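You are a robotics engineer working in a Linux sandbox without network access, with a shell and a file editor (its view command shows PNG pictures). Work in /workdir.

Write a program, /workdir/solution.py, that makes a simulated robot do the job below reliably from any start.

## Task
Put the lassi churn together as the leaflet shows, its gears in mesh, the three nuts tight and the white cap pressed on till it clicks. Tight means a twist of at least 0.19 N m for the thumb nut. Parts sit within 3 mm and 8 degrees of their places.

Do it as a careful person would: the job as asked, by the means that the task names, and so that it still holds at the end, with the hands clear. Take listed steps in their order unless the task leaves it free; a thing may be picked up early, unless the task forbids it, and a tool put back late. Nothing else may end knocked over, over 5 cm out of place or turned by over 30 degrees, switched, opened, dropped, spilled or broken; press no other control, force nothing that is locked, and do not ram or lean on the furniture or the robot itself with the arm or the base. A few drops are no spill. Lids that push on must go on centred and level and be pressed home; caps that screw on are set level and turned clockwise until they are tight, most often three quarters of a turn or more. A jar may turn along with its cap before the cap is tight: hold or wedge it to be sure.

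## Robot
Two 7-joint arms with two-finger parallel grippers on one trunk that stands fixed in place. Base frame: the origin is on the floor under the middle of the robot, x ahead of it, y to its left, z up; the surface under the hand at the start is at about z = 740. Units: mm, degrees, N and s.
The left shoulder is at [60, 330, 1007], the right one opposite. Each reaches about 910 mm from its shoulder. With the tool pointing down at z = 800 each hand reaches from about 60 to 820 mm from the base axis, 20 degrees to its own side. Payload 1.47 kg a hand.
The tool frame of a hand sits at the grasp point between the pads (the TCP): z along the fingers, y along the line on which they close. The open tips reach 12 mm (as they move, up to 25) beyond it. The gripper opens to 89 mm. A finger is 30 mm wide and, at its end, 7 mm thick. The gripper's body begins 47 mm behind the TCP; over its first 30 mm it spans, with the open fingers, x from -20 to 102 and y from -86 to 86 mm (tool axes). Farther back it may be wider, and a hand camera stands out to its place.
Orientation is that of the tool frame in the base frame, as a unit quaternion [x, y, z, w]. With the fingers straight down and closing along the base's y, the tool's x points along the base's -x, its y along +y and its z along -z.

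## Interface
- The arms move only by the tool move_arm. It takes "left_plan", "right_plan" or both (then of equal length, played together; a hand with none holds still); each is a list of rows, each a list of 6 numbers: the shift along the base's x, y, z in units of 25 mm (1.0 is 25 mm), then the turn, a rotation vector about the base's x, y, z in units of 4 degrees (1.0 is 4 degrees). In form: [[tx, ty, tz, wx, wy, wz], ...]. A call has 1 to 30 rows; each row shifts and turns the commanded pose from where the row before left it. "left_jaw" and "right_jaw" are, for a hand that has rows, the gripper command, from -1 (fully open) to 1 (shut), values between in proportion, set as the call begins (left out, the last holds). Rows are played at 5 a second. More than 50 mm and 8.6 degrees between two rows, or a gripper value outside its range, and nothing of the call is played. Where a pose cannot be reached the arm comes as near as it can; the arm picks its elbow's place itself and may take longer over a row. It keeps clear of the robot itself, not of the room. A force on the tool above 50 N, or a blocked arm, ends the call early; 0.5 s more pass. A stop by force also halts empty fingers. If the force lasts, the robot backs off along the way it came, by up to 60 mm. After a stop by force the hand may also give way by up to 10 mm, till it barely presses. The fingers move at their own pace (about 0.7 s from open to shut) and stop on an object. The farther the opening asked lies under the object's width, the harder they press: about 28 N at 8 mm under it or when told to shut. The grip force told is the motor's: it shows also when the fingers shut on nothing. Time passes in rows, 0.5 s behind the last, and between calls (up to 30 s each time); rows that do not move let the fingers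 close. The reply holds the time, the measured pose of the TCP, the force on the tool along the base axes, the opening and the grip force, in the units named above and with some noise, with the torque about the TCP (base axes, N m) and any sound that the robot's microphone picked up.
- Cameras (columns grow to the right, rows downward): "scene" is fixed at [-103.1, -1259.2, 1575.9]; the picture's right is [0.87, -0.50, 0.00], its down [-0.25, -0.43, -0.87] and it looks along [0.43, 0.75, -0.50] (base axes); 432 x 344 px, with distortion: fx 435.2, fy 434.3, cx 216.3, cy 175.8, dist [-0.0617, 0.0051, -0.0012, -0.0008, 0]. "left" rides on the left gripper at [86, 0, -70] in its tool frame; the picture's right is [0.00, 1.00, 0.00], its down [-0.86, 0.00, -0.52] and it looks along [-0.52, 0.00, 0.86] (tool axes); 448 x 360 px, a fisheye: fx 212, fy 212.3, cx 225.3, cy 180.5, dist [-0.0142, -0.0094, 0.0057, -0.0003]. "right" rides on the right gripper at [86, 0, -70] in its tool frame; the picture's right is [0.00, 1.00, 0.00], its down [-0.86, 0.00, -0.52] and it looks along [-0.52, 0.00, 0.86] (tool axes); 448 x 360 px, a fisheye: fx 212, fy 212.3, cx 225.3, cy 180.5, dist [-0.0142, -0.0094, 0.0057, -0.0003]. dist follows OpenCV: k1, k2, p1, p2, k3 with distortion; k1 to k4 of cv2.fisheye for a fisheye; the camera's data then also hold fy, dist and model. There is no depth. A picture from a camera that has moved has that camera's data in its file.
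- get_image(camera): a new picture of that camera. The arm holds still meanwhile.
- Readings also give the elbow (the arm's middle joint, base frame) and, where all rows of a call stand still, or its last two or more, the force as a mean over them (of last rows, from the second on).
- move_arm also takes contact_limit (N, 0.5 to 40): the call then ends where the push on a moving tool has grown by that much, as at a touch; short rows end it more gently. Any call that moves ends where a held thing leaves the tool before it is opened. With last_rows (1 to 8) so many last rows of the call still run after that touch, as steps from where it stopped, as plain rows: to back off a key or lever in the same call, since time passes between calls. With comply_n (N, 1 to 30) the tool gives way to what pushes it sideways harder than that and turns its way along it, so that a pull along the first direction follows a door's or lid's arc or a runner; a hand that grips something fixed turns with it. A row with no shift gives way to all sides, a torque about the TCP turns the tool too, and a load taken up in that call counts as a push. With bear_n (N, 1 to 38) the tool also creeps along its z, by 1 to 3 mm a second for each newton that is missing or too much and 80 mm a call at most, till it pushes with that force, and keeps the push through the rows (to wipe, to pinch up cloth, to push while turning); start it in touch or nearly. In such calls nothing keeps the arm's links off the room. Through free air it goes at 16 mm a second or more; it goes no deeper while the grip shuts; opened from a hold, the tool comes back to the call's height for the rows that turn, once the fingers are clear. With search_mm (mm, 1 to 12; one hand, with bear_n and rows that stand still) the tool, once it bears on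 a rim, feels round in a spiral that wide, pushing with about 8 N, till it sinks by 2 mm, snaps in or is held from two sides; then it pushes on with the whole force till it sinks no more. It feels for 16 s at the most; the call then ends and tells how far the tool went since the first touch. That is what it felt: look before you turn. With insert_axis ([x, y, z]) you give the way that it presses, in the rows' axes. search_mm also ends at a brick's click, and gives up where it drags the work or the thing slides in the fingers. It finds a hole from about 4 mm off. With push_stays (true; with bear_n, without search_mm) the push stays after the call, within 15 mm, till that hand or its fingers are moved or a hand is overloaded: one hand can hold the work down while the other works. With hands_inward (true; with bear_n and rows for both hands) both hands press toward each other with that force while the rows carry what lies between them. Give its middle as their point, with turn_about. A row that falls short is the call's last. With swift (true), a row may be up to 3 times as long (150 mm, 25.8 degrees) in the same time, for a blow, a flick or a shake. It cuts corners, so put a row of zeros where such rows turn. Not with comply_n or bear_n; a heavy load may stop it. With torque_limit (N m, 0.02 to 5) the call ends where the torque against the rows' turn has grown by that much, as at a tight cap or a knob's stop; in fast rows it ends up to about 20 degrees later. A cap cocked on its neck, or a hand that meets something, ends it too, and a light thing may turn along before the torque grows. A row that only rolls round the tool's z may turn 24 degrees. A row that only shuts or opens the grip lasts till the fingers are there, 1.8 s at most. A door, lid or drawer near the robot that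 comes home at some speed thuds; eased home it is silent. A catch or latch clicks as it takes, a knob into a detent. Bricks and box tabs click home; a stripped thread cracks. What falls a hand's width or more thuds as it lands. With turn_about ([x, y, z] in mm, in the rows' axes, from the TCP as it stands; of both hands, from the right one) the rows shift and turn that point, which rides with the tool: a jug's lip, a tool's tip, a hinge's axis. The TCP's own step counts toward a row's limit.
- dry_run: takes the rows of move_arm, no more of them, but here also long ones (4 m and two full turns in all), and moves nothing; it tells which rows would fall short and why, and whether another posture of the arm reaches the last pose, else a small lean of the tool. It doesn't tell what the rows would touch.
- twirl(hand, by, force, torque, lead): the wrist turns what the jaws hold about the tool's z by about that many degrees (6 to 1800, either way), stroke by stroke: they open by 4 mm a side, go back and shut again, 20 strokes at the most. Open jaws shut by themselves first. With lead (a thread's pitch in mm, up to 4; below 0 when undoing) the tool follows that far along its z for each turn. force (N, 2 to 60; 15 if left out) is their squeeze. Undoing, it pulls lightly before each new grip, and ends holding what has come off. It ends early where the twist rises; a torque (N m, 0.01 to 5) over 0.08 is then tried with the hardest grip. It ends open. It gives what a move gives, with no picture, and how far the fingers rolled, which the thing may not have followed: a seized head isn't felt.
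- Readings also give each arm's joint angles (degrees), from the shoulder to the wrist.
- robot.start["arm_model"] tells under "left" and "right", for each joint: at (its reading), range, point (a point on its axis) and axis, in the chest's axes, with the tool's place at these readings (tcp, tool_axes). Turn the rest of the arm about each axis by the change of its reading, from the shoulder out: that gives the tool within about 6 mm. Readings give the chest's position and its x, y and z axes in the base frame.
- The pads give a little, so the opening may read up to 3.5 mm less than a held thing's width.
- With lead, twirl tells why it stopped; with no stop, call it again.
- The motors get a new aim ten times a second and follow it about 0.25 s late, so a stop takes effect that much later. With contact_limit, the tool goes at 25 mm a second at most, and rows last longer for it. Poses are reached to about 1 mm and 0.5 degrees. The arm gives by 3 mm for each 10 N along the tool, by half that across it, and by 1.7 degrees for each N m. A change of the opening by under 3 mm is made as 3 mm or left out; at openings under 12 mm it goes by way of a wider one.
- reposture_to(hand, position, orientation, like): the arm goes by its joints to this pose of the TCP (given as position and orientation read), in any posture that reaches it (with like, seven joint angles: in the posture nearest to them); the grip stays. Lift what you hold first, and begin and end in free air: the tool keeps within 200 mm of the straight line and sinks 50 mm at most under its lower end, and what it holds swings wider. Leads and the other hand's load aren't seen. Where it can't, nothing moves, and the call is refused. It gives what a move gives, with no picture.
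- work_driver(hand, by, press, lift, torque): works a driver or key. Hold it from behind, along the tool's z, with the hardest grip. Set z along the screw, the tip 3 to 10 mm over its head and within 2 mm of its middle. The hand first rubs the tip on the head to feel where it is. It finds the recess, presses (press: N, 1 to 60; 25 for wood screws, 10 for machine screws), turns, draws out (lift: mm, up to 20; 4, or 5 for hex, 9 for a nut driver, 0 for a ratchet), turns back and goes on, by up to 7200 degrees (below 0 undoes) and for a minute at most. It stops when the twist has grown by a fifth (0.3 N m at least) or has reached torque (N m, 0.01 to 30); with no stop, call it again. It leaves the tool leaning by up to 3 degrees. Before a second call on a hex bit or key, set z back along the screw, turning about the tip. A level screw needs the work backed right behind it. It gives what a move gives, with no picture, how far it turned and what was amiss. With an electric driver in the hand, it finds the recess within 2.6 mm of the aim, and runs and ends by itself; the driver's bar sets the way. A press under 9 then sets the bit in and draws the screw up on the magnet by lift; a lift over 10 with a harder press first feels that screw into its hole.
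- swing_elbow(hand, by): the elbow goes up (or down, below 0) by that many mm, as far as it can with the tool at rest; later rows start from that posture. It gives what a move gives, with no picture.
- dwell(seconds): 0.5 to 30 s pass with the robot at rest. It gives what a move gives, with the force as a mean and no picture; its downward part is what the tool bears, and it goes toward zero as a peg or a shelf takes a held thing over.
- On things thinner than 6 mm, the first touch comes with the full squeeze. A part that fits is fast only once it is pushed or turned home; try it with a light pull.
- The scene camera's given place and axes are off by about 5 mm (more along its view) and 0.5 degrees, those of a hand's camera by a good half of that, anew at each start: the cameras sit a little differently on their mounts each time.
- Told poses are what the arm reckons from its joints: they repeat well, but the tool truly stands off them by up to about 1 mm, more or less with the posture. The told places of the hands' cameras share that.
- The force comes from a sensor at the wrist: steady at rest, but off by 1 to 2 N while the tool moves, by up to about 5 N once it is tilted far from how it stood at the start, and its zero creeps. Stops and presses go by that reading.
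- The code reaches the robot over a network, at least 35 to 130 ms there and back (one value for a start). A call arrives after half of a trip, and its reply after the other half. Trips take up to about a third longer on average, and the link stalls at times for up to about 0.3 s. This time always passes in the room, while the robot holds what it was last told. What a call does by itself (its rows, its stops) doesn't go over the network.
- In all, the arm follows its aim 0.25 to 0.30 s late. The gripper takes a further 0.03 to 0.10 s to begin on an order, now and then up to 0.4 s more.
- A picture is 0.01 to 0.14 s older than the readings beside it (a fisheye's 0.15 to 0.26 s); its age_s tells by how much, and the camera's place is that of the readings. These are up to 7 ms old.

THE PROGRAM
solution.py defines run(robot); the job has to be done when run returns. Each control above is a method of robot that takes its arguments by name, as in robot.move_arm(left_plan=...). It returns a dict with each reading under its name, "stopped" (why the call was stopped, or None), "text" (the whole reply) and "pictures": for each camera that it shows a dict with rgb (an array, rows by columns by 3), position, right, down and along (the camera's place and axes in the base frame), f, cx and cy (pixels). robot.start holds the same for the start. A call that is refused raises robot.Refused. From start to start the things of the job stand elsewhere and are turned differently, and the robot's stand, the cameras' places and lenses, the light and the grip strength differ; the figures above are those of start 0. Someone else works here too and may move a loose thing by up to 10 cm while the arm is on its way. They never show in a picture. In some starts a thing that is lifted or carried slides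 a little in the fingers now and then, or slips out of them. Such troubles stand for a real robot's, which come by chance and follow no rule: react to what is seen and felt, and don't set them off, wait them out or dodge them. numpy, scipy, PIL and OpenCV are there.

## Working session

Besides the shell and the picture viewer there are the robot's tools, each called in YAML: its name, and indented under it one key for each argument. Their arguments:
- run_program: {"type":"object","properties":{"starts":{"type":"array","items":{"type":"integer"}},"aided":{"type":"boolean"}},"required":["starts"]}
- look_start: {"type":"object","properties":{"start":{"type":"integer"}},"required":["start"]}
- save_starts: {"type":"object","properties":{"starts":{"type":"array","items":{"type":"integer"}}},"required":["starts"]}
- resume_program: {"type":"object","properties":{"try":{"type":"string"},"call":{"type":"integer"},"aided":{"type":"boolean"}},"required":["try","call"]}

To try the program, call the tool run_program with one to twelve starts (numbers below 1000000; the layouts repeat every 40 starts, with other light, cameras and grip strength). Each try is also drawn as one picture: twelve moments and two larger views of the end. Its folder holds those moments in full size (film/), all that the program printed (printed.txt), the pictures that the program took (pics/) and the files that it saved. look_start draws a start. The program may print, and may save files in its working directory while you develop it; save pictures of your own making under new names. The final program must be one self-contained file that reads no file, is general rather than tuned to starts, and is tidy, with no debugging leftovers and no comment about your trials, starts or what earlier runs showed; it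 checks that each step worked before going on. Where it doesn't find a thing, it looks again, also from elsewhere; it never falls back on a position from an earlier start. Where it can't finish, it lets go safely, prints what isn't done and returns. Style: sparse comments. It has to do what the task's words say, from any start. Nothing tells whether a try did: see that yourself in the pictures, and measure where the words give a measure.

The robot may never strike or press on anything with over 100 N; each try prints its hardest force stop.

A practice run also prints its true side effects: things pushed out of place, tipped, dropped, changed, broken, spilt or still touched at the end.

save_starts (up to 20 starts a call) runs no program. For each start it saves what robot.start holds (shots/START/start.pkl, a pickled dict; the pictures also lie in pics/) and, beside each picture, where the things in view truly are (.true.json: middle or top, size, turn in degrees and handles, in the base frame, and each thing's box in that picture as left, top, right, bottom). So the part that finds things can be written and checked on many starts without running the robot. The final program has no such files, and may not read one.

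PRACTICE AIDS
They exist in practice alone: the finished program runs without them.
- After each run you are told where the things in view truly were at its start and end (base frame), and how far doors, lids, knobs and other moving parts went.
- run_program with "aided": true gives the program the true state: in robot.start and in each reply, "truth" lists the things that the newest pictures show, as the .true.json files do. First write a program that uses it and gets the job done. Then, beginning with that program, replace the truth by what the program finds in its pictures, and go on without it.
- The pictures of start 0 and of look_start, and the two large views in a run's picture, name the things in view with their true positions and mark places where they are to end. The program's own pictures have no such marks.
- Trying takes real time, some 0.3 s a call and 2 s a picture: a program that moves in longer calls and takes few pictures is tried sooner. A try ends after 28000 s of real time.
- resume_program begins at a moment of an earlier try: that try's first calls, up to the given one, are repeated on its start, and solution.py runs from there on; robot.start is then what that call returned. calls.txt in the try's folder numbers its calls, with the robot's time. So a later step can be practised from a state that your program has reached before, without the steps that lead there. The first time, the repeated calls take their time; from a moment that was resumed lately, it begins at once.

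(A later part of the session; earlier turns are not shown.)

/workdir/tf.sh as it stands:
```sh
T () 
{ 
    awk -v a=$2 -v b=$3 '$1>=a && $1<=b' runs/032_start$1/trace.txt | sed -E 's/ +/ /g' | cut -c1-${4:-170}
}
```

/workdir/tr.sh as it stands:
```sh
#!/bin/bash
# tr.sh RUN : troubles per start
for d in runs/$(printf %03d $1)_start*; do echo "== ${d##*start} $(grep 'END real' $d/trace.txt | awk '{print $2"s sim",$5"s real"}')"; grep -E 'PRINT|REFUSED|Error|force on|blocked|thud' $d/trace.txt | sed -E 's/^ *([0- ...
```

run_program:
  starts: [28,39,16,34,22,30,31,19]
  aided: true

```text
start 28: the program ran to its end; ended at 1179 s after 535 calls; force stops 0; side effects: none; picture: runs/033_start28/film.png
truly, at the start (base frame, mm): churn pot middle [615.0, -39.0, 788.0], turned -90.0 degrees; whisk shaft middle [660.0, -220.0, 801.0], turned -90.0 degrees; whisk star middle [743.0, -319.0, 747.0], turned -53.0 degrees; whisk star middle [674.0, -441.0, 757.0], turned 115.0 degrees; whisk sleeve middle [491.0, -180.0, 758.0], turned -176.0 degrees; gear deck middle [606.0, 272.0, 772.0], turned -90.0 degrees; small gear middle [598.0, -188.0, 757.0], turned -60.0 degrees; middle gear middle [377.0, -219.0, 754.0], turned -158.0 degrees; large gear middle [573.0, -308.0, 776.0], turned 78.0 degrees; cover spacer middle [501.0, -303.0, 758.0], turned -2.0 degrees; cover spacer middle [547.0, -210.0, 758.0], turned -103.0 degrees; cover spacer middle [373.0, -271.0, 748.0], turned -65.0 degrees; gear cover middle [445.0, 347.0, 766.0], turned -90.0 degrees; churn crank middle [391.0, -71.0, 756.0], turned -73.0 degrees; thumb nut middle [456.0, -313.0, 757.0], turned 95.0 degrees; thumb nut middle [467.0, -259.0, 757.0], turned -75.0 degrees
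truly, at the end (base frame, mm): churn pot middle [611.0, -38.0, 788.0], turned -88.0 degrees; whisk shaft middle [619.0, -82.0, 784.0], turned -77.0 degrees; whisk star middle [609.0, -35.0, 805.0], turned -93.0 degrees; whisk star middle [611.0, -36.0, 775.0], turned 180.0 degrees; whisk sleeve middle [608.0, -32.0, 789.0], turned -175.0 degrees; gear deck middle [618.0, 126.0, 814.0], turned -84.0 degrees; small gear middle [598.0, -188.0, 757.0], turned -60.0 degrees; middle gear middle [377.0, -219.0, 754.0], turned -158.0 degrees; large gear middle [573.0, -308.0, 776.0], turned 78.0 degrees; cover spacer middle [501.0, -303.0, 758.0], turned -2.0 degrees; cover spacer middle [547.0, -210.0, 758.0], turned -103.0 degrees; cover spacer middle [373.0, -271.0, 748.0], turned -65.0 degrees; gear cover middle [445.0, 347.0, 766.0], turned -90.0 degrees; churn crank middle [391.0, -71.0, 756.0], turned -73.0 degrees; thumb nut middle [456.0, -313.0, 757.0], turned 95.0 degrees; thumb nut middle [467.0, -259.0, 757.0], turned -75.0 degrees
Stopped: the deck could not be fitted
Not fitted: deck, small gear, middle gear, large gear, spacer, spacer, spacer, cover, nut, nut, nut, crank, cap.

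start 39: the program ran to its end; ended at 3885 s after 1908 calls; force stops 0; side effects: none; picture: runs/033_start39/film.png
truly, at the start (base frame, mm): churn pot middle [558.0, 55.0, 788.0], turned 22.0 degrees; whisk shaft middle [710.0, -120.0, 801.0], turned -90.0 degrees; whisk star middle [783.0, -225.0, 752.0], turned 72.0 degrees; whisk star middle [710.0, -305.0, 757.0], turned -90.0 degrees; whisk sleeve middle [459.0, -85.0, 758.0], turned -174.0 degrees; gear deck middle [653.0, 359.0, 772.0], turned -89.0 degrees; small gear middle [504.0, -321.0, 757.0], turned 160.0 degrees; middle gear middle [586.0, -138.0, 757.0], turned -105.0 degrees; large gear middle [584.0, -303.0, 776.0], turned 26.0 degrees; cover spacer middle [513.0, -278.0, 758.0], turned -120.0 degrees; cover spacer middle [565.0, -204.0, 758.0], turned -123.0 degrees; cover spacer middle [650.0, -143.0, 758.0], turned 159.0 degrees; gear cover middle [460.0, 425.0, 766.0], turned -10.0 degrees; churn crank middle [424.0, 262.0, 762.0], turned -6.0 degrees; thumb nut middle [510.0, -123.0, 757.0], turned 44.0 degrees; thumb nut middle [425.0, -228.0, 749.0], turned 87.0 degrees
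truly, at the end (base frame, mm): churn pot middle [558.0, 55.0, 788.0], turned 22.0 degrees; whisk shaft middle [558.0, 55.0, 795.0], turned -71.0 degrees; whisk star middle [784.0, -225.0, 752.0], turned 72.0 degrees; whisk star middle [558.0, 55.0, 777.0], turned -161.0 degrees; whisk sleeve middle [516.0, 9.0, 753.0], turned 86.0 degrees; gear deck middle [653.0, 359.0, 772.0], turned -89.0 degrees; small gear middle [504.0, -321.0, 757.0], turned 160.0 degrees; middle gear middle [586.0, -138.0, 757.0], turned -105.0 degrees; large gear middle [623.0, -233.0, 776.0], turned 26.0 degrees; cover spacer middle [565.0, -204.0, 758.0], turned -123.0 degrees; cover spacer middle [650.0, -143.0, 758.0], turned 159.0 degrees; gear cover middle [460.0, 425.0, 766.0], turned -10.0 degrees; churn crank middle [424.0, 262.0, 762.0], turned -6.0 degrees; thumb nut middle [510.0, -123.0, 757.0], turned 44.0 degrees; thumb nut middle [425.0, -228.0, 749.0], turned 87.0 degrees; thumb nut middle [467.0, -182.0, 757.0], turned 150.0 degrees
Stopped: the shaft could not be fitted
Not fitted: shaft, star, sleeve, star, deck, small gear, middle gear, large gear, spacer, spacer, spacer, cover, nut, nut, nut, crank, cap.

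start 16: the program ran to its end; ended at 1734 s after 1076 calls; force stops 0; side effects: none; picture: runs/033_start16/film.png
truly, at the start (base frame, mm): churn pot middle [576.0, 15.0, 788.0], turned 169.0 degrees; whisk shaft middle [660.0, -170.0, 801.0], turned -90.0 degrees; whisk star middle [755.0, -273.0, 747.0], turned 2.0 degrees; whisk star middle [747.0, -382.0, 747.0], turned 54.0 degrees; whisk sleeve middle [485.0, -382.0, 758.0], turned -98.0 degrees; gear deck middle [608.0, 312.0, 772.0], turned -88.0 degrees; small gear middle [461.0, -176.0, 757.0], turned -102.0 degrees; middle gear middle [525.0, -154.0, 757.0], turned 90.0 degrees; large gear middle [563.0, -362.0, 776.0], turned -14.0 degrees; cover spacer middle [463.0, -317.0, 758.0], turned -157.0 degrees; cover spacer middle [412.0, -314.0, 758.0], turned 41.0 degrees; cover spacer middle [590.0, -297.0, 758.0], turned -134.0 degrees; gear cover middle [427.0, 443.0, 762.0], turned -171.0 degrees; churn crank middle [423.0, 190.0, 769.0], turned 62.0 degrees; thumb nut middle [375.0, -259.0, 749.0], turned -57.0 degrees; thumb nut middle [480.0, -237.0, 757.0], turned -23.0 degrees
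truly, at the end (base frame, mm): churn pot middle [486.0, 58.0, 788.0], turned 166.0 degrees; gear deck middle [485.0, 58.0, 841.0], turned 166.0 degrees; small gear middle [485.0, 58.0, 837.0], turned 75.0 degrees; middle gear middle [462.0, 34.0, 837.0], turned 94.0 degrees; large gear middle [435.0, 70.0, 856.0], turned -21.0 degrees; cover spacer middle [511.0, 20.0, 838.0], turned -133.0 degrees; gear cover middle [473.0, 63.0, 854.0], turned 166.0 degrees; churn crank middle [448.0, 102.0, 881.0], turned 69.0 degrees; thumb nut middle [415.0, 26.0, 857.0], turned -64.0 degrees; thumb nut middle [511.0, 20.0, 857.0], turned -3.0 degrees; thumb nut middle [478.0, 113.0, 857.0], turned 138.0 degrees; crank cap middle [435.0, 70.0, 883.0], turned 57.0 degrees; deck board middle [536.0, 310.0, 749.0], turned -88.0 degrees; gear board middle [545.0, -270.0, 756.0], turned -90.0 degrees
Stopped: harness done
The churn is put together.

start 34: the program ran to its end; ended at 1129 s after 424 calls; force stops 0; side effects: none; picture: runs/033_start34/film.png
truly, at the start (base frame, mm): churn pot middle [632.0, 8.0, 788.0], turned -12.0 degrees; whisk shaft middle [710.0, -170.0, 801.0], turned -90.0 degrees; whisk star middle [768.0, -258.0, 754.0], turned -144.0 degrees; whisk star middle [801.0, -376.0, 747.0], turned -14.0 degrees; whisk sleeve middle [519.0, -306.0, 758.0], turned 178.0 degrees; gear deck middle [658.0, 275.0, 772.0], turned -90.0 degrees; small gear middle [612.0, -148.0, 757.0], turned -104.0 degrees; middle gear middle [424.0, -121.0, 752.0], turned -20.0 degrees; large gear middle [659.0, -277.0, 776.0], turned -151.0 degrees; cover spacer middle [444.0, -230.0, 758.0], turned -172.0 degrees; cover spacer middle [595.0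, -279.0, 758.0], turned -50.0 degrees; cover spacer middle [479.0, -114.0, 748.0], turned 119.0 degrees; gear cover middle [471.0, 369.0, 766.0], turned -98.0 degrees; churn crank middle [475.0, 185.0, 766.0], turned -159.0 degrees; thumb nut middle [661.0, -148.0, 757.0], turned 70.0 degrees; thumb nut middle [560.0, -176.0, 758.0], turned -93.0 degrees
truly, at the end (base frame, mm): churn pot middle [632.0, 8.0, 789.0], turned -12.0 degrees; whisk shaft middle [639.0, 38.0, 794.0], turned -102.0 degrees; whisk star middle [768.0, -258.0, 754.0], turned -144.0 degrees; whisk star middle [801.0, -376.0, 747.0], turned -14.0 degrees; whisk sleeve middle [519.0, -306.0, 758.0], turned 178.0 degrees; gear deck middle [658.0, 275.0, 772.0], turned -90.0 degrees; middle gear middle [424.0, -121.0, 752.0], turned -20.0 degrees; large gear middle [659.0, -277.0, 776.0], turned -151.0 degrees; cover spacer middle [444.0, -230.0, 758.0], turned -172.0 degrees; cover spacer middle [595.0, -279.0, 758.0], turned -50.0 degrees; cover spacer middle [479.0, -114.0, 748.0], turned 119.0 degrees; gear cover middle [471.0, 369.0, 766.0], turned -98.0 degrees; churn crank middle [475.0, 185.0, 766.0], turned -159.0 degrees; thumb nut middle [560.0, -176.0, 758.0], turned -93.0 degrees; thumb nut middle [530.0, -367.0, 757.0], turned -36.0 degrees; crank cap middle [403.0, -297.0, 748.0], turned 154.0 degrees
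Stopped: the shaft could not be fitted
Not fitted: shaft, star, sleeve, star, deck, small gear, middle gear, large gear, spacer, spacer, spacer, cover, nut, nut, nut, crank, cap.

start 22: the program ran to its end; ended at 3425 s after 1439 calls; force stops 0; side effects: none; picture: runs/033_start22/film.png
truly, at the start (base frame, mm): churn pot middle [636.0, 105.0, 788.0], turned -89.0 degrees; whisk shaft middle [710.0, -70.0, 801.0], turned -90.0 degrees; whisk star middle [719.0, -165.0, 757.0], turned 38.0 degrees; whisk star middle [783.0, -303.0, 752.0], turned -96.0 degrees; whisk sleeve middle [575.0, -183.0, 758.0], turned 87.0 degrees; gear deck middle [656.0, 432.0, 772.0], turned -91.0 degrees; small gear middle [630.0, -70.0, 757.0], turned -90.0 degrees; middle gear middle [630.0, -150.0, 757.0], turned -90.0 degrees; large gear middle [625.0, -250.0, 776.0], turned -90.0 degrees; cover spacer middle [427.0, -281.0, 748.0], turned -21.0 degrees; cover spacer middle [588.0, -27.0, 758.0], turned 174.0 degrees; cover spacer middle [561.0, -300.0, 758.0], turned 164.0 degrees; gear cover middle [474.0, 549.0, 768.0], turned 158.0 degrees; churn crank middle [455.0, 319.0, 766.0], turned -99.0 degrees; thumb nut middle [506.0, -109.0, 757.0], turned -29.0 degrees; thumb nut middle [436.0, -150.0, 757.0], turned 58.0 degrees
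truly, at the end (base frame, mm): churn pot middle [531.0, 98.0, 788.0], turned -89.0 degrees; whisk shaft middle [531.0, 98.0, 795.0], turned -88.0 degrees; whisk star middle [531.0, 98.0, 777.0], turned 92.0 degrees; whisk star middle [553.0, 59.0, 752.0], turned -98.0 degrees; whisk sleeve middle [531.0, 97.0, 792.0], turned 92.0 degrees; gear deck middle [656.0, 432.0, 772.0], turned -91.0 degrees; small gear middle [630.0, -70.0, 757.0], turned -90.0 degrees; middle gear middle [630.0, -150.0, 757.0], turned -90.0 degrees; large gear middle [625.0, -250.0, 776.0], turned -90.0 degrees; cover spacer middle [427.0, -281.0, 748.0], turned -21.0 degrees; cover spacer middle [588.0, -27.0, 758.0], turned 174.0 degrees; cover spacer middle [561.0, -300.0, 758.0], turned 164.0 degrees; gear cover middle [474.0, 549.0, 768.0], turned 158.0 degrees; churn crank middle [455.0, 319.0, 766.0], turned -99.0 degrees; thumb nut middle [506.0, -109.0, 757.0], turned -29.0 degrees; thumb nut middle [436.0, -150.0, 757.0], turned 58.0 degrees
Stopped: the star could not be fitted
Not fitted: star, deck, small gear, middle gear, large gear, spacer, spacer, spacer, cover, nut, nut, nut, crank, cap.

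start 30: the program ran to its end; ended at 1180 s after 451 calls; force stops 0; side effects: none; picture: runs/033_start30/film.png
truly, at the start (base frame, mm): churn pot middle [554.0, 11.0, 788.0], turned -91.0 degrees; whisk shaft middle [610.0, -170.0, 801.0], turned -90.0 degrees; whisk star middle [681.0, -262.0, 752.0], turned 101.0 degrees; whisk star middle [636.0, -380.0, 757.0], turned -100.0 degrees; whisk sleeve middle [397.0, -329.0, 758.0], turned 106.0 degrees; gear deck middle [563.0, 308.0, 772.0], turned -89.0 degrees; small gear middle [361.0, -116.0, 753.0], turned -31.0 degrees; middle gear middle [329.0, -359.0, 755.0], turned -90.0 degrees; large gear middle [525.0, -350.0, 776.0], turned -90.0 degrees; cover spacer middle [480.0, -157.0, 758.0], turned -19.0 degrees; cover spacer middle [513.0, -191.0, 758.0], turned -152.0 degrees; cover spacer middle [383.0, -408.0, 758.0], turned -31.0 degrees; gear cover middle [347.0, 247.0, 758.0], turned -24.0 degrees; churn crank middle [384.0, 79.0, 756.0], turned 8.0 degrees; thumb nut middle [343.0, -259.0, 757.0], turned 119.0 degrees; thumb nut middle [503.0, -271.0, 757.0], turned -13.0 degrees
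truly, at the end (base frame, mm): churn pot middle [554.0, 11.0, 789.0], turned -91.0 degrees; whisk shaft middle [563.0, -46.0, 791.0], turned 100.0 degrees; whisk star middle [681.0, -262.0, 752.0], turned 101.0 degrees; whisk star middle [636.0, -380.0, 757.0], turned -100.0 degrees; whisk sleeve middle [397.0, -329.0, 758.0], turned 106.0 degrees; gear deck middle [563.0, 308.0, 772.0], turned -89.0 degrees; small gear middle [361.0, -116.0, 753.0], turned -31.0 degrees; middle gear middle [329.0, -359.0, 755.0], turned -90.0 degrees; large gear middle [525.0, -350.0, 776.0], turned -90.0 degrees; cover spacer middle [480.0, -157.0, 758.0], turned -19.0 degrees; cover spacer middle [513.0, -191.0, 758.0], turned -152.0 degrees; cover spacer middle [383.0, -408.0, 758.0], turned -31.0 degrees; gear cover middle [347.0, 247.0, 758.0], turned -24.0 degrees; churn crank middle [384.0, 79.0, 756.0], turned 8.0 degrees; thumb nut middle [343.0, -259.0, 757.0], turned 119.0 degrees; thumb nut middle [503.0, -271.0, 757.0], turned -13.0 degrees
Stopped: the shaft could not be fitted
Not fitted: shaft, star, sleeve, star, deck, small gear, middle gear, large gear, spacer, spacer, spacer, cover, nut, nut, nut, crank, cap.

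start 31: the program ran to its end; ended at 310 s after 173 calls; force stops 0; side effects: none; picture: runs/033_start31/film.png
truly, at the start (base frame, mm): churn pot middle [559.0, 56.0, 788.0], turned -85.0 degrees; whisk shaft middle [610.0, -120.0, 801.0], turned -90.0 degrees; whisk star middle [610.0, -205.0, 757.0], turned -90.0 degrees; whisk star middle [634.0, -335.0, 757.0], turned -121.0 degrees; whisk sleeve middle [380.0, -284.0, 758.0], turned -77.0 degrees; gear deck middle [572.0, 340.0, 772.0], turned -90.0 degrees; small gear middle [321.0, -82.0, 752.0], turned -129.0 degrees; middle gear middle [447.0, -243.0, 758.0], turned -67.0 degrees; large gear middle [525.0, -300.0, 776.0], turned -90.0 degrees; cover spacer middle [342.0, -221.0, 758.0], turned 149.0 degrees; cover spacer middle [440.0, -106.0, 758.0], turned 39.0 degrees; cover spacer middle [340.0, -333.0, 758.0], turned -53.0 degrees; gear cover middle [383.0, 461.0, 767.0], turned -174.0 degrees; churn crank middle [412.0, 72.0, 756.0], turned 120.0 degrees; thumb nut middle [425.0, -312.0, 757.0], turned -27.0 degrees; thumb nut middle [471.0, -185.0, 757.0], turned 96.0 degrees
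truly, at the end (base frame, mm): churn pot middle [559.0, 56.0, 788.0], turned -85.0 degrees; whisk shaft middle [558.0, 56.0, 795.0], turned -86.0 degrees; whisk star middle [559.0, 56.0, 777.0], turned 94.0 degrees; whisk star middle [634.0, -335.0, 757.0], turned -121.0 degrees; whisk sleeve middle [380.0, -284.0, 758.0], turned -77.0 degrees; gear deck middle [572.0, 340.0, 772.0], turned -90.0 degrees; small gear middle [321.0, -82.0, 752.0], turned -129.0 degrees; middle gear middle [447.0, -243.0, 758.0], turned -66.0 degrees; large gear middle [525.0, -300.0, 776.0], turned -90.0 degrees; cover spacer middle [342.0, -221.0, 758.0], turned 149.0 degrees; cover spacer middle [440.0, -106.0, 758.0], turned 39.0 degrees; cover spacer middle [340.0, -333.0, 758.0], turned -53.0 degrees; gear cover middle [382.0, 461.0, 767.0], turned -174.0 degrees; churn crank middle [412.0, 72.0, 756.0], turned 120.0 degrees; thumb nut middle [425.0, -312.0, 757.0], turned -27.0 degrees; thumb nut middle [471.0, -185.0, 757.0], turned 96.0 degrees
Stopped: harness done
Not fitted: sleeve, star, deck, small gear, middle gear, large gear, spacer, spacer, spacer, cover, nut, nut, nut, crank, cap.

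start 19: the program ran to its end; ended at 1096 s after 423 calls; force stops 0; side effects: none; picture: runs/033_start19/film.png
truly, at the start (base frame, mm): churn pot middle [508.0, 109.0, 788.0], turned -19.0 degrees; whisk shaft middle [660.0, -70.0, 801.0], turned -90.0 degrees; whisk star middle [760.0, -192.0, 747.0], turned -157.0 degrees; whisk star middle [649.0, -278.0, 757.0], turned 7.0 degrees; whisk sleeve middle [503.0, -248.0, 758.0], turned 162.0 degrees; gear deck middle [617.0, 396.0, 772.0], turned -92.0 degrees; small gear middle [592.0, -45.0, 757.0], turned -42.0 degrees; middle gear middle [401.0, -87.0, 757.0], turned 75.0 degrees; large gear middle [370.0, -292.0, 772.0], turned -99.0 degrees; cover spacer middle [590.0, -232.0, 758.0], turned 78.0 degrees; cover spacer middle [523.0, -290.0, 758.0], turned -94.0 degrees; cover spacer middle [505.0, -203.0, 758.0], turned 58.0 degrees; gear cover middle [424.0, 538.0, 762.0], turned 79.0 degrees; churn crank middle [492.0, 294.0, 766.0], turned 85.0 degrees; thumb nut middle [437.0, -235.0, 757.0], turned 90.0 degrees; thumb nut middle [536.0, -84.0, 757.0], turned -103.0 degrees
truly, at the end (base frame, mm): churn pot middle [508.0, 109.0, 789.0], turned -19.0 degrees; whisk shaft middle [532.0, 79.0, 794.0], turned -96.0 degrees; whisk star middle [760.0, -192.0, 747.0], turned -157.0 degrees; whisk star middle [649.0, -278.0, 757.0], turned 7.0 degrees; whisk sleeve middle [503.0, -248.0, 758.0], turned 162.0 degrees; gear deck middle [617.0, 396.0, 772.0], turned -92.0 degrees; small gear middle [592.0, -45.0, 757.0], turned -42.0 degrees; middle gear middle [401.0, -87.0, 757.0], turned 75.0 degrees; large gear middle [370.0, -292.0, 772.0], turned -99.0 degrees;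 cover spacer middle [590.0, -232.0, 758.0], turned 78.0 degrees; cover spacer middle [523.0, -290.0, 758.0], turned -94.0 degrees; cover spacer middle [505.0, -203.0, 758.0], turned 58.0 degrees; gear cover middle [424.0, 538.0, 762.0], turned 79.0 degrees; churn crank middle [492.0, 294.0, 766.0], turned 85.0 degrees; thumb nut middle [437.0, -235.0, 757.0], turned 90.0 degrees; thumb nut middle [536.0, -84.0, 757.0], turned -103.0 degrees
Stopped: the shaft could not be fitted
Not fitted: shaft, star, sleeve, star, deck, small gear, middle gear, large gear, spacer, spacer, spacer, cover, nut, nut, nut, crank, cap.
```

```bash
cd /workdir; sed -i 's/032/033/' tf.sh; . ./tf.sh; ./tr.sh 33; echo ---34; T 34 40 135 200
```

```text
== 16 1734s sim 4288s real
  65 shaft: the right arm was held up on its way x2
  187 shaft: the churn has been moved
  364 deck: the deck slipped out of the fingers x2
  1034 cap: the right arm finds no way
  1073 Stopped: harness done
  1076 The churn is put together.
== 19 1096s sim 2647s real
  63 > move_arm {'right_jaw': 0.552808988764045} heard: thud
  65 shaft: the shaft slipped out of the fingers
  421 shaft: the shaft is not to be seen
  421 Stopped: the shaft could not be fitted
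  423 
== 22 3425s sim 6697s real
  199 > move_arm {'right_jaw': -0.5730337078651686} heard: thud
  201 star: the star slipped out of the fingers
  1437 Stopped: the star could not be fitted
  1439 
== 28 1179s sim 2349s real
  231 deck: the deck slipped out of the fingers
  370 deck: the deck has slid in the fingers
  534 deck: the left arm was held up on its way
  534 Stopped: the deck could not be fitted
  535 
== 30 1180s sim 2722s real
  65 shaft: the shaft slipped out of the fingers
  449 shaft: the shaft is not to be seen
  449 Stopped: the shaft could not be fitted
  451 
== 31 310s sim 512s real
  101 star: the star slipped out of the fingers
  171 Stopped: harness done
  173 
== 34 1128s sim 2714s real
  67 shaft: the shaft slipped out of the fingers
  422 shaft: the shaft is not to be seen
  422 Stopped: the shaft could not be fitted
  424 
== 39 3885s sim 6205s real
  141 > move_arm {'right_jaw': 0.24494382022471906} heard: thud
  143 sleeve: the sleeve slipped out of the fingers
  1550 sleeve: the shaft slipped out of the fingers
  1906 shaft: the shaft is not to be seen
  1906 Stopped: the shaft could not be fitted
  1908 
---34
 40 50 find_plate => deck [658.2 274.9 761.4] y-90.3 t0.2 s0.58
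 40 50 find_plate => cover [467.9 330.9 757.8] y-98.3 t1.3 s0.49
 40 50 begin => [('pot', [632.0, 7.0]), ('deck', [658.0, 275.0]), ('cover', [471.0, 369.0]), ('shaft', [710.0, -171.0]), ('star', [802.0, -376.0]), ('star', [770.0, -256.0]), ('small gear', [612.0, -1
 40 50 see_through ======== shaft real 181
 49 94 refit => shaft [45, 49] d[ 0.4 0.7 0.6 -0.1 -0.2 0.1] s0.62 ERR[ 0.6 -0.3 -0.6] y0.1 T0
 49 94 refit => shaft [45, 49] d[ 0.4 0.7 0.6 -0.1 -0.2 -29.5] s0.62 ERR[ 0.6 -0.2 -0.6] y0.5 T0
 49 94 refit => shaft [45, 49] d[ 0.4 0.7 0.6 -0.1 -0.1 29.8] s0.60 ERR[ 0.6 -0.3 -0.6] y-0.2 T0
 49 94 recognise => nut [45, 49] [ 661.6 -148.6 750. ] y-26.7 t0.0 s1.26 ERR[ 0.6 -0.6 0. ] y0.0 T0
 49 94 locate => shaft real 219
 49 94 take right shaft [ 710.5 -170.2 854.2] h90 t0 skew -0 hold [ -0. -0. 102.8] h90 t0 w8 o24
 54 102 refit => shaft [54] d[ 0.1 0.5 -0. 0. 0. -1.1] s0.72 ERR[ 0.7 0.2 -0.6] y-1.0 T0
 56 105 lower => -0.9 at [ 710.2 -169.9 853.3] h89 t0 F[-0.2 0.2 0. ]
 57 107 take => w8.0 F[-0.3 0.3 0.3] grip 28.3
 59 108 refit => HELD shaft [59] d[-0.1 -0.3 -0. -0. 0. 0.5] s0.65 ERR[ 0.7 0.3 -0.6] y-1.4 T0
 66 117 > move_arm {} stopped in row 4 (right hand): the held thing left the tool
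 67 119 PRINT shaft: the shaft slipped out of the fingers
 77 137 find_lying_shaft => [74, 77] [734.6 -39.1 750.5] y101.5 t94.9 s0.24 ERR[ 85.3 -29.4 -47.7] y23.5 T0
 116 210 find_plate => deck [657.9 273.9 760.9] y-90.1 t0.4 s0.58
 116 210 find_plate => cover [467.8 330.2 757.7] y-98.4 t1.1 s0.49
 116 210 find_lying_shaft => [81, 85] [ 395.8 -289.7 751.3] y-95.7 t91.7 s0.47 ERR[-243.4 -376.6 -44.1] y6.3 T0
 116 210 survey => [('star', [802.0, -376.0]), ('star', [770.0, -256.0]), ('small gear', [612.0, -150.0]), ('middle gear', [424.0, -122.0]), ('large gear', [660.0, -278.0]), ('spacer', [596.0, -278.0]
 125 252 refit => shaft [121, 125] d[-1.9 2.6 0.2 -1. 1.2 5.6] s0.22 ERR[ 70. -205.5 6. ] y17.6 T0
 125 252 refit => shaft [121, 125] d[-3.5 -1.4 0.1 -1.3 1. 8.5] s0.20 ERR[ 68.3 -209.1 5.8] y-39.4 T0
 125 252 refit => shaft [121, 125] d[-1.8 0.6 0.1 0.4 0.8 3.8] s0.21 ERR[ 69.8 -208.7 5.9] y-14.2 T0
 125 252 find_lying_shaft => [121, 125] [ 595.8 -122.2 749.5] y3.8 t94.2 s0.38 ERR[ 5.7 -159.5 -48.1] y15.8 T0
 133 281 find_lying_shaft => [130, 133] [ 432. -277.3 751.7] y-91.2 t94.0 s0.34 ERR[-207.3 -364.2 -45.7] y10.8 T0
 133 281 recognise => sleeve [130, 133] [ 409.8 -302.3 744.1] y67.9 t87.6 s0.60 ERR[-114.3 9.8 -13.6] y0.0 T0
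 133 281 recognise => cap [130, 133] [ 403.3 -297.9 754.5] y20.6 t177.2 s0.87
```

```bash
cd /workdir; . ./tf.sh; for s in 34 30 19; do echo ---$s; T $s 60 500 210 | grep -E "find_fallen|take|PRINT|locate|survey" | cut -c1-150| head -14; done; echo ---22; T 22 198 420 170 | grep -vE "find_plate|survey|recognise => (nut|cap|spacer|sl)" | head -40; echo ---39;  T 39 140 480 170 | grep -vE "find_plate|survey =>|recognise => (nut|cap|spacer)" | head -50; echo --28; T 28 225 540 170 | grep -vE "survey =>|recognise => (nut|cap|spacer)" | head -50
```

```text
---34
 67 119 PRINT shaft: the shaft slipped out of the fingers
 116 210 survey => [('star', [802.0, -376.0]), ('star', [770.0, -256.0]), ('small gear', [612.0, -150.0]), ('middle gear', [424.0, -122.0]), ('large g
 164 361 survey => [('star', [802.0, -376.0]), ('star', [770.0, -256.0]), ('small gear', [612.0, -150.0]), ('middle gear', [424.0, -122.0]), ('large g
 191 469 find_fallen => shaft [188, 191] [721.4 14.6 839. ] y-94.7 t96.7 s0.27 ERR[ 60.5 -66.9 39.4] y7.3 T0
 237 561 survey => [('star', [802.0, -376.0]), ('star', [770.0, -256.0]), ('small gear', [612.0, -150.0]), ('middle gear', [424.0, -122.0]), ('large g
 256 640 find_fallen => shaft [253, 256] [673.2 8.3 882.2] y-12.6 t135.3 s0.29 ERR[ 67.5 -38.7 53.4] y-0.6 T0
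 294 722 survey => [('star', [802.0, -376.0]), ('star', [770.0, -256.0]), ('small gear', [612.0, -150.0]), ('middle gear', [424.0, -122.0]), ('large g
 318 813 find_fallen => shaft [315, 318] [729.6 10.9 836.6] y-78.4 t96.7 s0.33 ERR[ 63. -67.2 36.9] y23.6 T0
 347 906 survey => [('star', [802.0, -376.0]), ('star', [770.0, -256.0]), ('small gear', [612.0, -150.0]), ('middle gear', [424.0, -122.0]), ('large g
 371 995 find_fallen => shaft [368, 371] [630.4 29.2 749. ] y38.1 t39.2 s0.35 ERR[15.8 10.3 -7. ] y-39.9 T0
 422 1091 survey => [('star', [802.0, -376.0]), ('star', [770.0, -256.0]), ('small gear', [612.0, -150.0]), ('middle gear', [424.0, -122.0]), ('large 
 422 1091 PRINT shaft: the shaft is not to be seen
 422 1091 PRINT Stopped: the shaft could not be fitted
 424 1128 PRINT Not fitted: shaft, star, sleeve, star, deck, small gear, middle gear, large gear, spacer, spacer, spacer, cover, nut, nut, nut, crank,
---30
 65 112 PRINT shaft: the shaft slipped out of the fingers
 112 191 survey => [('star', [636.0, -382.0]), ('star', [680.0, -262.0]), ('small gear', [358.0, -120.0]), ('middle gear', [330.0, -360.0]), ('large g
 161 350 survey => [('star', [636.0, -382.0]), ('star', [680.0, -262.0]), ('small gear', [361.0, -117.0]), ('middle gear', [330.0, -360.0]), ('large g
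 184 440 find_fallen => shaft [181, 184] [486.2 63.1 735.3] y-45.0 t47.1 s0.32 ERR[-41.5 102.4 -22.4] y35.0 T26
 231 530 survey => [('star', [636.0, -382.0]), ('star', [680.0, -262.0]), ('small gear', [361.0, -117.0]), ('middle gear', [330.0, -360.0]), ('large g
 258 626 find_fallen => shaft [255, 258] [562.1 -25.6 745.2] y-85.5 t25.0 s0.63 ERR[-0.9 -0.4 -1.4] y-5.5 T26
 268 673 find_fallen => shaft [265, 268] [571.4 -17. 763.7] y-92.2 t41.9 s0.32 ERR[ 0.4 -2.7 9.2] y-12.2 T26
 307 734 survey => [('star', [636.0, -382.0]), ('star', [680.0, -262.0]), ('small gear', [361.0, -117.0]), ('middle gear', [328.0, -359.0]), ('large g
 335 838 find_fallen => shaft [332, 335] [562.6 -24.6 746.8] y-85.2 t26.1 s0.60 ERR[-0.7 -0.2 -0.2] y-5.2 T26
 345 884 find_fallen => shaft [342, 345] [553.1 -88.2 843.5] y46.7 t138.1 s0.35 ERR[ -2. -10.5 16. ] y36.7 T26
 375 959 survey => [('star', [636.0, -382.0]), ('star', [680.0, -262.0]), ('small gear', [361.0, -117.0]), ('middle gear', [328.0, -359.0]), ('large g
 398 1048 find_fallen => shaft [395, 398] [533.4 18.7 816.9] y88.9 t140.7 s0.29 ERR[-37.5 94.7 -12. ] y-11.1 T26
 449 1143 survey => [('star', [636.0, -382.0]), ('star', [680.0, -262.0]), ('small gear', [361.0, -117.0]), ('middle gear', [328.0, -359.0]), ('large 
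 449 1143 PRINT shaft: the shaft is not to be seen
---19
 65 116 PRINT shaft: the shaft slipped out of the fingers
 114 205 survey => [('star', [762.0, -192.0]), ('star', [652.0, -278.0]), ('small gear', [592.0, -44.0]), ('middle gear', [402.0, -88.0]), ('large gea
 163 362 survey => [('star', [762.0, -192.0]), ('star', [652.0, -278.0]), ('small gear', [592.0, -44.0]), ('middle gear', [402.0, -88.0]), ('large gea
 180 436 find_fallen => shaft [177, 180] [505. 49.9 755. ] y52.6 t48.4 s0.29 ERR[-3.7 -0.8 -6.5] y-31.4 T0
 226 522 survey => [('star', [762.0, -192.0]), ('star', [652.0, -278.0]), ('small gear', [592.0, -44.0]), ('middle gear', [402.0, -88.0]), ('large gea
 251 611 find_fallen => shaft [248, 251] [507.7 40.7 752.4] y58.9 t51.4 s0.31 ERR[ -4.2 -5.7 -11. ] y-25.1 T0
 289 690 survey => [('star', [762.0, -192.0]), ('star', [652.0, -278.0]), ('small gear', [592.0, -44.0]), ('middle gear', [402.0, -88.0]), ('large gea
 316 781 find_fallen => shaft [313, 316] [501.5 44.1 755.5] y51.9 t49.9 s0.33 ERR[-7.3 -5.5 -7. ] y-32.1 T0
 345 872 survey => [('star', [762.0, -192.0]), ('star', [652.0, -278.0]), ('small gear', [592.0, -44.0]), ('middle gear', [402.0, -88.0]), ('large gea
 371 968 find_fallen => shaft [368, 371] [477.2 32.4 743.2] y137.4 t84.6 s0.32 ERR[-84.5 -7.9 -46.2] y-36.6 T0
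 421 1059 survey => [('star', [762.0, -192.0]), ('star', [652.0, -278.0]), ('small gear', [592.0, -44.0]), ('middle gear', [402.0, -88.0]), ('large ge
 421 1059 PRINT shaft: the shaft is not to be seen
 421 1059 PRINT Stopped: the shaft could not be fitted
 423 1096 PRINT Not fitted: shaft, star, sleeve, star, deck, small gear, middle gear, large gear, spacer, spacer, spacer, cover, nut, nut, nut, crank,
---22
 198 331 LET GO ON PURPOSE star2 45
 199 332 > move_arm {'right_jaw': -0.5730337078651686} heard: thud
 201 336 PRINT star: the star slipped out of the fingers
 211 353 recognise => star [208, 211] [545.2 64.4 754.2] y60.4 t28.6 s0.36 ERR[-8.2 8.7 8.3] y-21.6 T0
 293 548 find_fallen => star [289, 293] [554.2 58.4 744.2] y-7.8 t0.7 s0.62 ERR[ 0.2 -0.6 -0.8] y0.2 T0
 300 586 find_fallen => star [297, 300] [550.3 59.8 742.4] y-7.5 t11.2 s0.68 ERR[-2.5 0.2 -2.7] y0.5 T0
 300 586 locate => star real 1021
 300 586 fish_out star
 306 617 refit => pot [303, 306] d[ 0.6 -1.8 -0.6 -0.1 0.1 -0.5] s0.48 ERR[-0.5 -1.7 -0.1] y0.0 T0
 306 617 refit => shaft [303, 306] d[-0. 0.4 -0. -0.2 -0. 0.4] s0.57 ERR[-1. -1. -0.3] y-0.1 T0
 306 617 take left shaft [530.2 97.2 848.5] h180 t1 skew -0 hold [ 0. -0. 102.8] h180 t0 w8 o24
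 311 627 refit => shaft [311] d[ 0.4 -0.4 0. -0. -0. 1.3] s0.43 ERR[-0.6 -1.3 -0.3] y1.2 T0
 313 630 lower => -0.7 at [530.3 97.3 847.8] h-179 t1 F[-0.2 -0.2 0.3]
 314 631 take => w8.1 F[-0.1 -0.2 0.4] grip 22.8
 316 632 refit => HELD shaft [316] d[ 0.4 0.4 -0. -0. -0. 0. ] s0.38 ERR[-0.1 -1.1 -0.3] y1.1 T0
 327 650 find_fallen => star [324, 327] [552.5 58.6 744.2] y81.6 t0.9 s0.67 ERR[-1.6 -0.4 -0.8] y-0.4 T0
 333 674 find_fallen => star [330, 333] [552.2 58.7 744.8] y81.7 t1.0 s0.66 ERR[-1.9 -0.4 -0.3] y-0.3 T0
 339 695 find_fallen => star [336, 339] [552.2 58.7 745.2] y-8.3 t0.9 s0.66 ERR[-1.9 -0.3 0.2] y-0.3 T0
 345 718 find_fallen => star [342, 345] [552.4 58.7 744.8] y-8.4 t1.0 s0.67 ERR[-1.7 -0.3 -0.2] y-0.4 T0
 356 754 refit => pot [352, 356] d[ 0.5 0.2 -0.6 -0.2 -0.1 0.6] s0.51 ERR[-0.3 -1.5 -1.1] y0.7 T0
 358 757 insert [530.8 96.4 745.7] y1.7 t0.0 mouth [0. 0.] off [ 0.5 -0. -0.1]
 359 761 lower => 1.6 at [530.8 96.6 847.9] h-178 t0 F[-0.7 -0.2 2.8]
 359 761 insert => True
 363 764 refit => shaft [363] d[-0.5 -0.7 0. -0.3 0.3 -0.4] s0.42 ERR[-0.4 -1. -0.3] y-0.8 T0
 365 765 refit => star [365] d[ 0.2 0.1 -0. -0. -0. 0.2] s0.29 ov0.25 ERR[-1.1 -1. -0. ] y-0.0 T0
 373 773 refit => pot [370, 373] d[-0.4 0.3 -0.7 -0.1 0.1 -0.3] s0.48 ERR[-0.6 -1.2 -0.2] y0.5 T0
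 373 773 refit => shaft [370, 373] d[ 0.2 -1. -0. -0.5 -0. 0.1] s0.43 ERR[-0.5 -1. -0.3] y-0.6 T0
 373 773 refit => star [370, 373] d[ 0.7 0.1 -0.1 0. -0. -0.1] s0.35 ov0.36 ERR[-1. -0.8 -0. ] y-0.5 T0
 375 776 refit => sleeve [375] d[ 0.9 0.5 0. -0. 0. 0. ] s0.62 ov0.48 ERR[-0.5 -1. 0. ] y-0.0 T0
 375 776 fish_out => ['pot', 'shaft', 'star', 'sleeve']
 382 785 find_fallen => star [379, 382] [552.7 59.3 744.6] y81.9 t0.4 s0.64 ERR[-1.4 0.3 -0.4] y-0.1 T0
 382 785 locate => star real 1514
 382 785 fish_out star
 388 815 refit => pot [385, 388] d[-0.5 0.9 -1.3 -0.2 0.2 -0.1] s0.48 ERR[-1. -0.4 -0.8] y0.4 T0
 388 815 refit => shaft [385, 388] d[-0.2 0.1 -0. -0.3 0.1 0.3] s0.53 ERR[-1.1 -0.1 -0.3] y-0.3 T0
 388 815 take left shaft [529.9 97.6 848.5] h92 t1 skew 0 hold [ -0. -0. 102.8] h90 t0 w8 o24
 393 823 refit => shaft [393] d[ 0. -0.2 0. -0. -0. 0.6] s0.43 ERR[-1.1 -0.2 -0.3] y0.3 T0
 395 826 lower => 0.1 at [529.4 97.3 848.6] h92 t1 F[0.2 0.2 0.2]
 396 827 take => w8.1 F[ 1.6 -0.1 0. ] grip 22.8
 398 828 refit => HELD shaft [398] d[-0.8 1.6 -0. 0. -0. -0.9] s0.36 ERR[-1.3 0.4 -0.3] y1.3 T1
---39
 140 232 LET GO ON PURPOSE sleeve 35
 141 234 > move_arm {'right_jaw': 0.24494382022471906} heard: thud
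 143 237 PRINT sleeve: the sleeve slipped out of the fingers
 151 245 recognise => sleeve [148, 151] [531.8 36.8 759. ] y-0.5 t66.4 s0.26 ERR[18.2 20.9 9.2] y0.0 T180
 157 256 recognise => sleeve [154, 157] [686.3 -74.6 749.2] y-11.1 t77.8 s0.01 ERR[170.3 -75.8 -2.1] y-0.0 T180
 164 270 recognise => sleeve [161, 164] [ 767.7 -211.7 744.5] y1.8 t0.0 s0.25 ERR[ 251.7 -220.7 -0.5] y-0.0 T180
 164 270 recognise => star [161, 164] [ 783.3 -224.9 744.2] y71.7 t10.8 s1.17 ERR[ 0.6 0. -0.9] y-0.3 T10
 164 270 recognise => sleeve [161, 164] [ 772.6 -236.9 756.4] y-172.9 t86.6 s0.32 ERR[ 248.7 -245.4 3.8] y0.0 T180
 170 289 recognise => sleeve [167, 170] [ 758.2 -237. 748.2] y-9.4 t78.1 s0.30 ERR[ 250. -245.9 -3.2] y0.0 T180
 217 388 recognise => sleeve [214, 217] [ 431.2 -116.5 751.9] y89.9 t81.8 s0.53 ERR[ -77.9 -129.4 0.1] y-0.0 T180
 225 403 recognise => sleeve [222, 225] [ 768.4 -198.4 748. ] y-5.0 t62.4 s0.39 ERR[ 251.1 -214.4 -1.3] y0.0 T180
 225 403 recognise => sleeve [222, 225] [ 761.7 -237.7 754.8] y-4.3 t31.7 s0.33 ERR[ 248.1 -243.2 8.6] y-0.0 T180
 231 415 recognise => sleeve [228, 231] [ 757.5 -235.4 746.5] y8.9 t56.1 s0.25 ERR[ 247.8 -246.3 -2.1] y-0.0 T180
 270 518 recognise => sleeve [267, 270] [ 431.6 -115.1 753.1] y113.1 t86.0 s0.58 ERR[ -78.5 -129.5 0.6] y0.0 T180
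 281 542 recognise => sleeve [278, 281] [399.7 243.9 746.3] y-9.9 t70.7 s0.37 ERR[-108.7 235.2 -4.1] y-0.0 T180
 281 542 recognise => crank [278, 281] [390.6 266.2 741.3] y-6.4 t0.0 s1.08 ERR[ 0.2 0.4 -1.3] y-0.4 T0
 281 542 recognise => sleeve [278, 281] [401. 282.4 743.1] y-5.3 t51.1 s0.42 ERR[-108.7 273.1 -4.9] y-0.0 T180
 287 563 recognise => sleeve [284, 287] [413.4 286. 750. ] y-0.7 t0.0 s0.15 ERR[-102.6 277. 5. ] y0.0 T180
 287 563 recognise => crank [284, 287] [390.4 266. 741.1] y-6.4 t0.1 s1.12 ERR[-0. 0.2 -1.5] y-0.4 T0
 296 584 find_fallen => sleeve [292, 296] [513.8 1.4 746. ] y-1.3 t29.5 s0.58 ERR[-1.2 -3.7 -0. ] y0.0 T180
 303 599 find_fallen => sleeve [300, 303] [515.8 9.3 746.2] y-0.1 t1.8 s0.44 ERR[-0. 0.4 1.2] y-0.0 T180
 303 599 locate => sleeve real 1083
 303 599 fish_out sleeve
 309 618 refit => pot [306, 309] d[-0.6 0.9 -0.9 -0.1 0. 0.4] s0.45 ERR[-1. 0.4 -0.4] y-0.0 T0
 309 618 refit => shaft [306, 309] d[-0. -0.2 -0. 0.4 0.4 -0.4] s0.45 ERR[ 0.1 -0.4 -0.3] y0.1 T0
 309 618 take left shaft [558.4 54.6 848.5] h-68 t0 skew 0 hold [ 0. 0. 102.8] h-90 t0 w8 o24
 314 626 refit => shaft [314] d[ 0.7 -1. -0. -0. 0. 1.1] s0.48 ERR[ 0.8 -1.4 -0.3] y1.2 T0
 316 629 lower => 0.2 at [558.7 53.3 848.7] h-67 t0 F[-0.1 0.1 0.3]
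 317 630 take => w8.0 F[0. 0.2 0.5] grip 28.3
 319 631 refit => HELD shaft [319] d[ 1.3 -0.1 -0. 0. 0. 0.4] s0.33 ERR[-0.1 -0. -0.3] y0.7 T0
 330 651 find_fallen => sleeve [327, 330] [512.7 4.6 748.6] y-1.2 t26.8 s0.28 ERR[-0.3 -2.4 2.8] y0.0 T180
 341 674 refit => pot [337, 341] d[ 0.3 -0.2 -0.9 -0.3 0. -0.2] s0.38 ERR[-0.6 0.4 -1.4] y-0.2 T0
 343 678 insert [557.4 55.1 745.7] y21.8 t0.0 mouth [0. 0.] off [ 0.1 -0.1 -0.5]
 344 682 lower => 1.7 at [558.3 53.8 849. ] h-68 t0 F[-1.6 0.8 3.8]
 344 682 insert => True
 348 685 refit => shaft [348] d[-0.2 0.7 -0. 0.5 0.3 -0.3] s0.42 ERR[-0.5 0.4 -0.3] y-0.3 T0
 350 686 refit => star [350] d[ 0.9 -1.1 -0. -0. -0. 0.2] s0.33 ov0.69 ERR[ 0.3 -0.7 -0. ] y0.3 T0
 350 686 fish_out => ['pot', 'shaft', 'star']
 360 704 recognise => sleeve [357, 360] [ 443.7 -122.4 750.8] y-16.5 t71.9 s0.46 ERR[ -79.6 -129.2 0.3] y-0.0 T180
 372 727 find_fallen => sleeve [368, 372] [516.1 8.6 746.6] y-0.4 t6.7 s0.59 ERR[-0.1 0.5 1.5] y0.0 T180
 379 743 find_fallen => sleeve [376, 379] [515.2 3.9 745.7] y-2.6 t23.5 s0.31 ERR[-0.4 -1.9 0. ] y0.0 T180
 389 765 recognise => sleeve [386, 389] [ 430.6 -118.7 753.6] y5.3 t88.0 s0.54 ERR[ -78.3 -131.3 0.9] y0.0 T180
 443 860 recognise => sleeve [440, 443] [ 442.7 -124.6 752.4] y6.3 t61.9 s0.50 ERR[ -79. -129.4 3.1] y-0.0 T180
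 452 875 recognise => sleeve [448, 452] [ 757.2 -237. 742.8] y-2.6 t67.6 s0.32 ERR[ 248.6 -245.8 -7.2] y-0.0 T180
 463 898 find_fallen => sleeve [459, 463] [515.9 8.5 745.9] y0.7 t4.1 s0.58 ERR[-0.2 0.1 0.9] y-0.0 T180
 470 914 find_fallen => sleeve [467, 470] [514.2 2.9 746.6] y-1.7 t28.2 s0.35 ERR[-0.9 -2.4 0.6] y0.0 T180
--28
 226 371 refit => HELD deck [226] d[-0.2 0.8 -0.2 -0.3 0. -0.2] s0.66 ERR[ 1.5 -0. -0.4] y-0.3 T0
 228 375 LET GO ON PURPOSE deck 150
 231 380 PRINT deck: the deck slipped out of the fingers
 239 389 refit => deck [235, 239] d[-3.6 1.2 1.1 0. 3. 0.1] s0.11 ERR[ 11.7 -11.6 -60.9] y96.1 T35
 239 389 find_plate => deck [565.8 56.8 759.5] y98.6 t6.9 s0.15
 239 389 find_plate => deck [560.9 56.4 758.9] y106.1 t12.3 s0.16
 239 389 find_plate => deck [586.9 55.4 767.4] y115.7 t4.9 s0.16
 278 446 find_plate => deck [715.1 54.1 759. ] y112.1 t3.7 s0.15
 278 446 find_plate => cover [445.2 310.7 757.2] y-90.4 t0.4 s0.61
 309 536 find_plate => deck [614.8 116.8 760. ] y-169.2 t1.4 s0.19
 309 536 find_plate => cover [444.9 308.5 756.4] y-89.9 t0.9 s0.54
 315 564 find_fallen => deck [312, 315] [600.1 117.7 802.4] y-89.9 t35.4 s0.62 ERR[ 0.5 -0.8 -1.4] y6.1 T35
 327 616 refit => deck [323, 327] d[ 0.2 2. 1.7 -0. -0.5 0.2] s0.69 ERR[0.6 1.2 0.2] y6.2 T35
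 327 616 locate => deck real 1110
 327 616 take left deck [569.4 171. 792.6] h-150 t36 skew 0 hold [-48. -28. 25.1] h-60 t0 w30.6 o46.6
 332 626 refit => deck [332] d[ 2. -1.6 0.1 -0.1 -0. 0.2] s0.67 ERR[ 2.6 -0.4 0.4] y6.3 T35
 334 629 lower => 0.7 at [571.4 169. 793.3] h-150 t36 F[0.7 0.2 0. ]
 335 631 take => w30.7 F[ 0.9 -0.2 0.9] grip 28.0
 337 632 refit => HELD deck [337] d[-0.5 1.1 -0.2 -0.2 -0.1 -0. ] s0.65 ERR[ 2.3 -0.3 0.5] y6.1 T36
 346 648 refit => pot [341, 346] d[ 4. 1. -0.5 0. -0.2 0. ] s0.50 ERR[ 2.5 -0.1 -0. ] y-0.1 T0
 346 648 refit => shaft [341, 346] d[ 0.1 0.1 -0. 0.3 1.4 0.3] s0.26 ERR[ 2.2 45.8 9.5] y-3.6 T40
 346 648 measure_held => d[ 0.1 -0.1 -0. -0. -0. -0.2] ERR[ 2.2 -0.6 -0.7] y0.0 T1
 348 655 insert [617.8 -39. 830. ] y-90.1 t0.0 mouth [9.5 1.1] off [0.8 0.4 0.7]
 349 658 lower => 1.5 at [600.2 11.2 868.2] h-150 t0 F[ 1.5 -0.2 0.4]
 351 660 lower => 13.8 at [597.2 10.7 868. ] h-150 t0 F[ 0.8 -0.2 0.5]
 353 661 measure_held => d[ 0.1 -0.2 -0. -0. 0. -0.3] ERR[ 1.4 0.1 -0.7] y0.4 T0
 354 664 lower => 13.8 at [597.3 10.6 868. ] h-150 t0 F[0.8 0.2 0.2]
 355 681 > move_arm {'bear_n': 4, 'search_mm': 3.5, 'insert_axis': [0, 0, -1]} the left tool went since the first touch: [2.0, 1.7, -0.4]
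 356 682 lower => 13.8 at [599.7 11.5 867.6] h-150 t0 F[ 0.8 -0.5 1. ]
 357 693 > move_arm {'bear_n': 4, 'search_mm': 3.5, 'insert_axis': [0, 0, -1]} the left tool went since the first touch: [-4.8, -4.9, -6.6] | stopped in row 3 (left hand)
 358 695 lower => 7.8 at [595.3 6.3 861. ] h-149 t1 F[ 0.5 0. -1.3]
 359 712 > move_arm {'bear_n': 4, 'search_mm': 3.5, 'insert_axis': [0, 0, -1]} the left tool went since the first touch: [-5.0, -1.1, -0.6]
 360 713 lower => 6.9 at [590.2 5.1 859.7] h-150 t2 F[ 3.4 -0.4 -0.7]
 360 713 insert => False
 370 726 refit => pot [365, 370] d[-2.8 0.5 -0.4 0.1 -0.1 1.6] s0.44 ERR[ 3.9 -0.6 0.1] y-0.5 T0
 370 726 refit => shaft [365, 370] d[ 0.1 0.1 -0. -0. -0.7 0.2] s0.24 ERR[-0.2 44.6 10.5] y-12.9 T42
 370 726 PRINT deck: the deck has slid in the fingers
 370 726 set_down [602.1 118.2 803.7] y-89.9 t35.5 tool [571.2 169.5 792.4] h-150 t35
 374 736 lower => 5.8 at [571.2 168. 798.2] h-150 t36 F[ 1.1 -2.2 -0.8]
 384 750 refit => deck [381, 384] d[ 4.8 -0.6 0.3 1. -0. -0.1] s0.14 ERR[-14.8 -6.2 4.7] y-5.9 T37
 384 750 find_plate => deck [619.2 -76.5 757.5] y-84.0 t12.1 s0.21
 384 750 find_plate => deck [407.4 -54.5 813.2] y-130.2 t3.8 s0.23
 384 750 find_plate => deck [476.3 -79.7 836.1] y-84.3 t4.6 s0.24
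 393 770 find_fallen => deck [390, 393] [780.7 -53.9 787.7] y-134.2 t32.0 s0.21 ERR[ 167.7 -181.7 -17.9] y-50.2 T37
 440 863 find_plate => deck [422.9 364.5 764.8] y140.1 t3.8 s0.18
 440 863 find_plate => cover [447. 311.4 757. ] y-90.4 t0.3 s0.64
 446 892 find_fallen => deck [443, 446] [770.3 -85.7 838.7] y135.9 t29.1 s0.25 ERR[ 149.8 -215.9 33.5] y-140.1 T37
 485 978 find_plate => deck [984.8 219.8 768.3] y-176.9 t13.8 s0.24
 485 978 find_plate => cover [445.2 310.5 757.1] y-90.3 t0.2 s0.59
 492 1007 find_fallen => deck [489, 492] [769.1 -85.7 840.2] y136.0 t29.4 s0.24 ERR[ 148.6 -216. 34.9] y-140.0 T37
```

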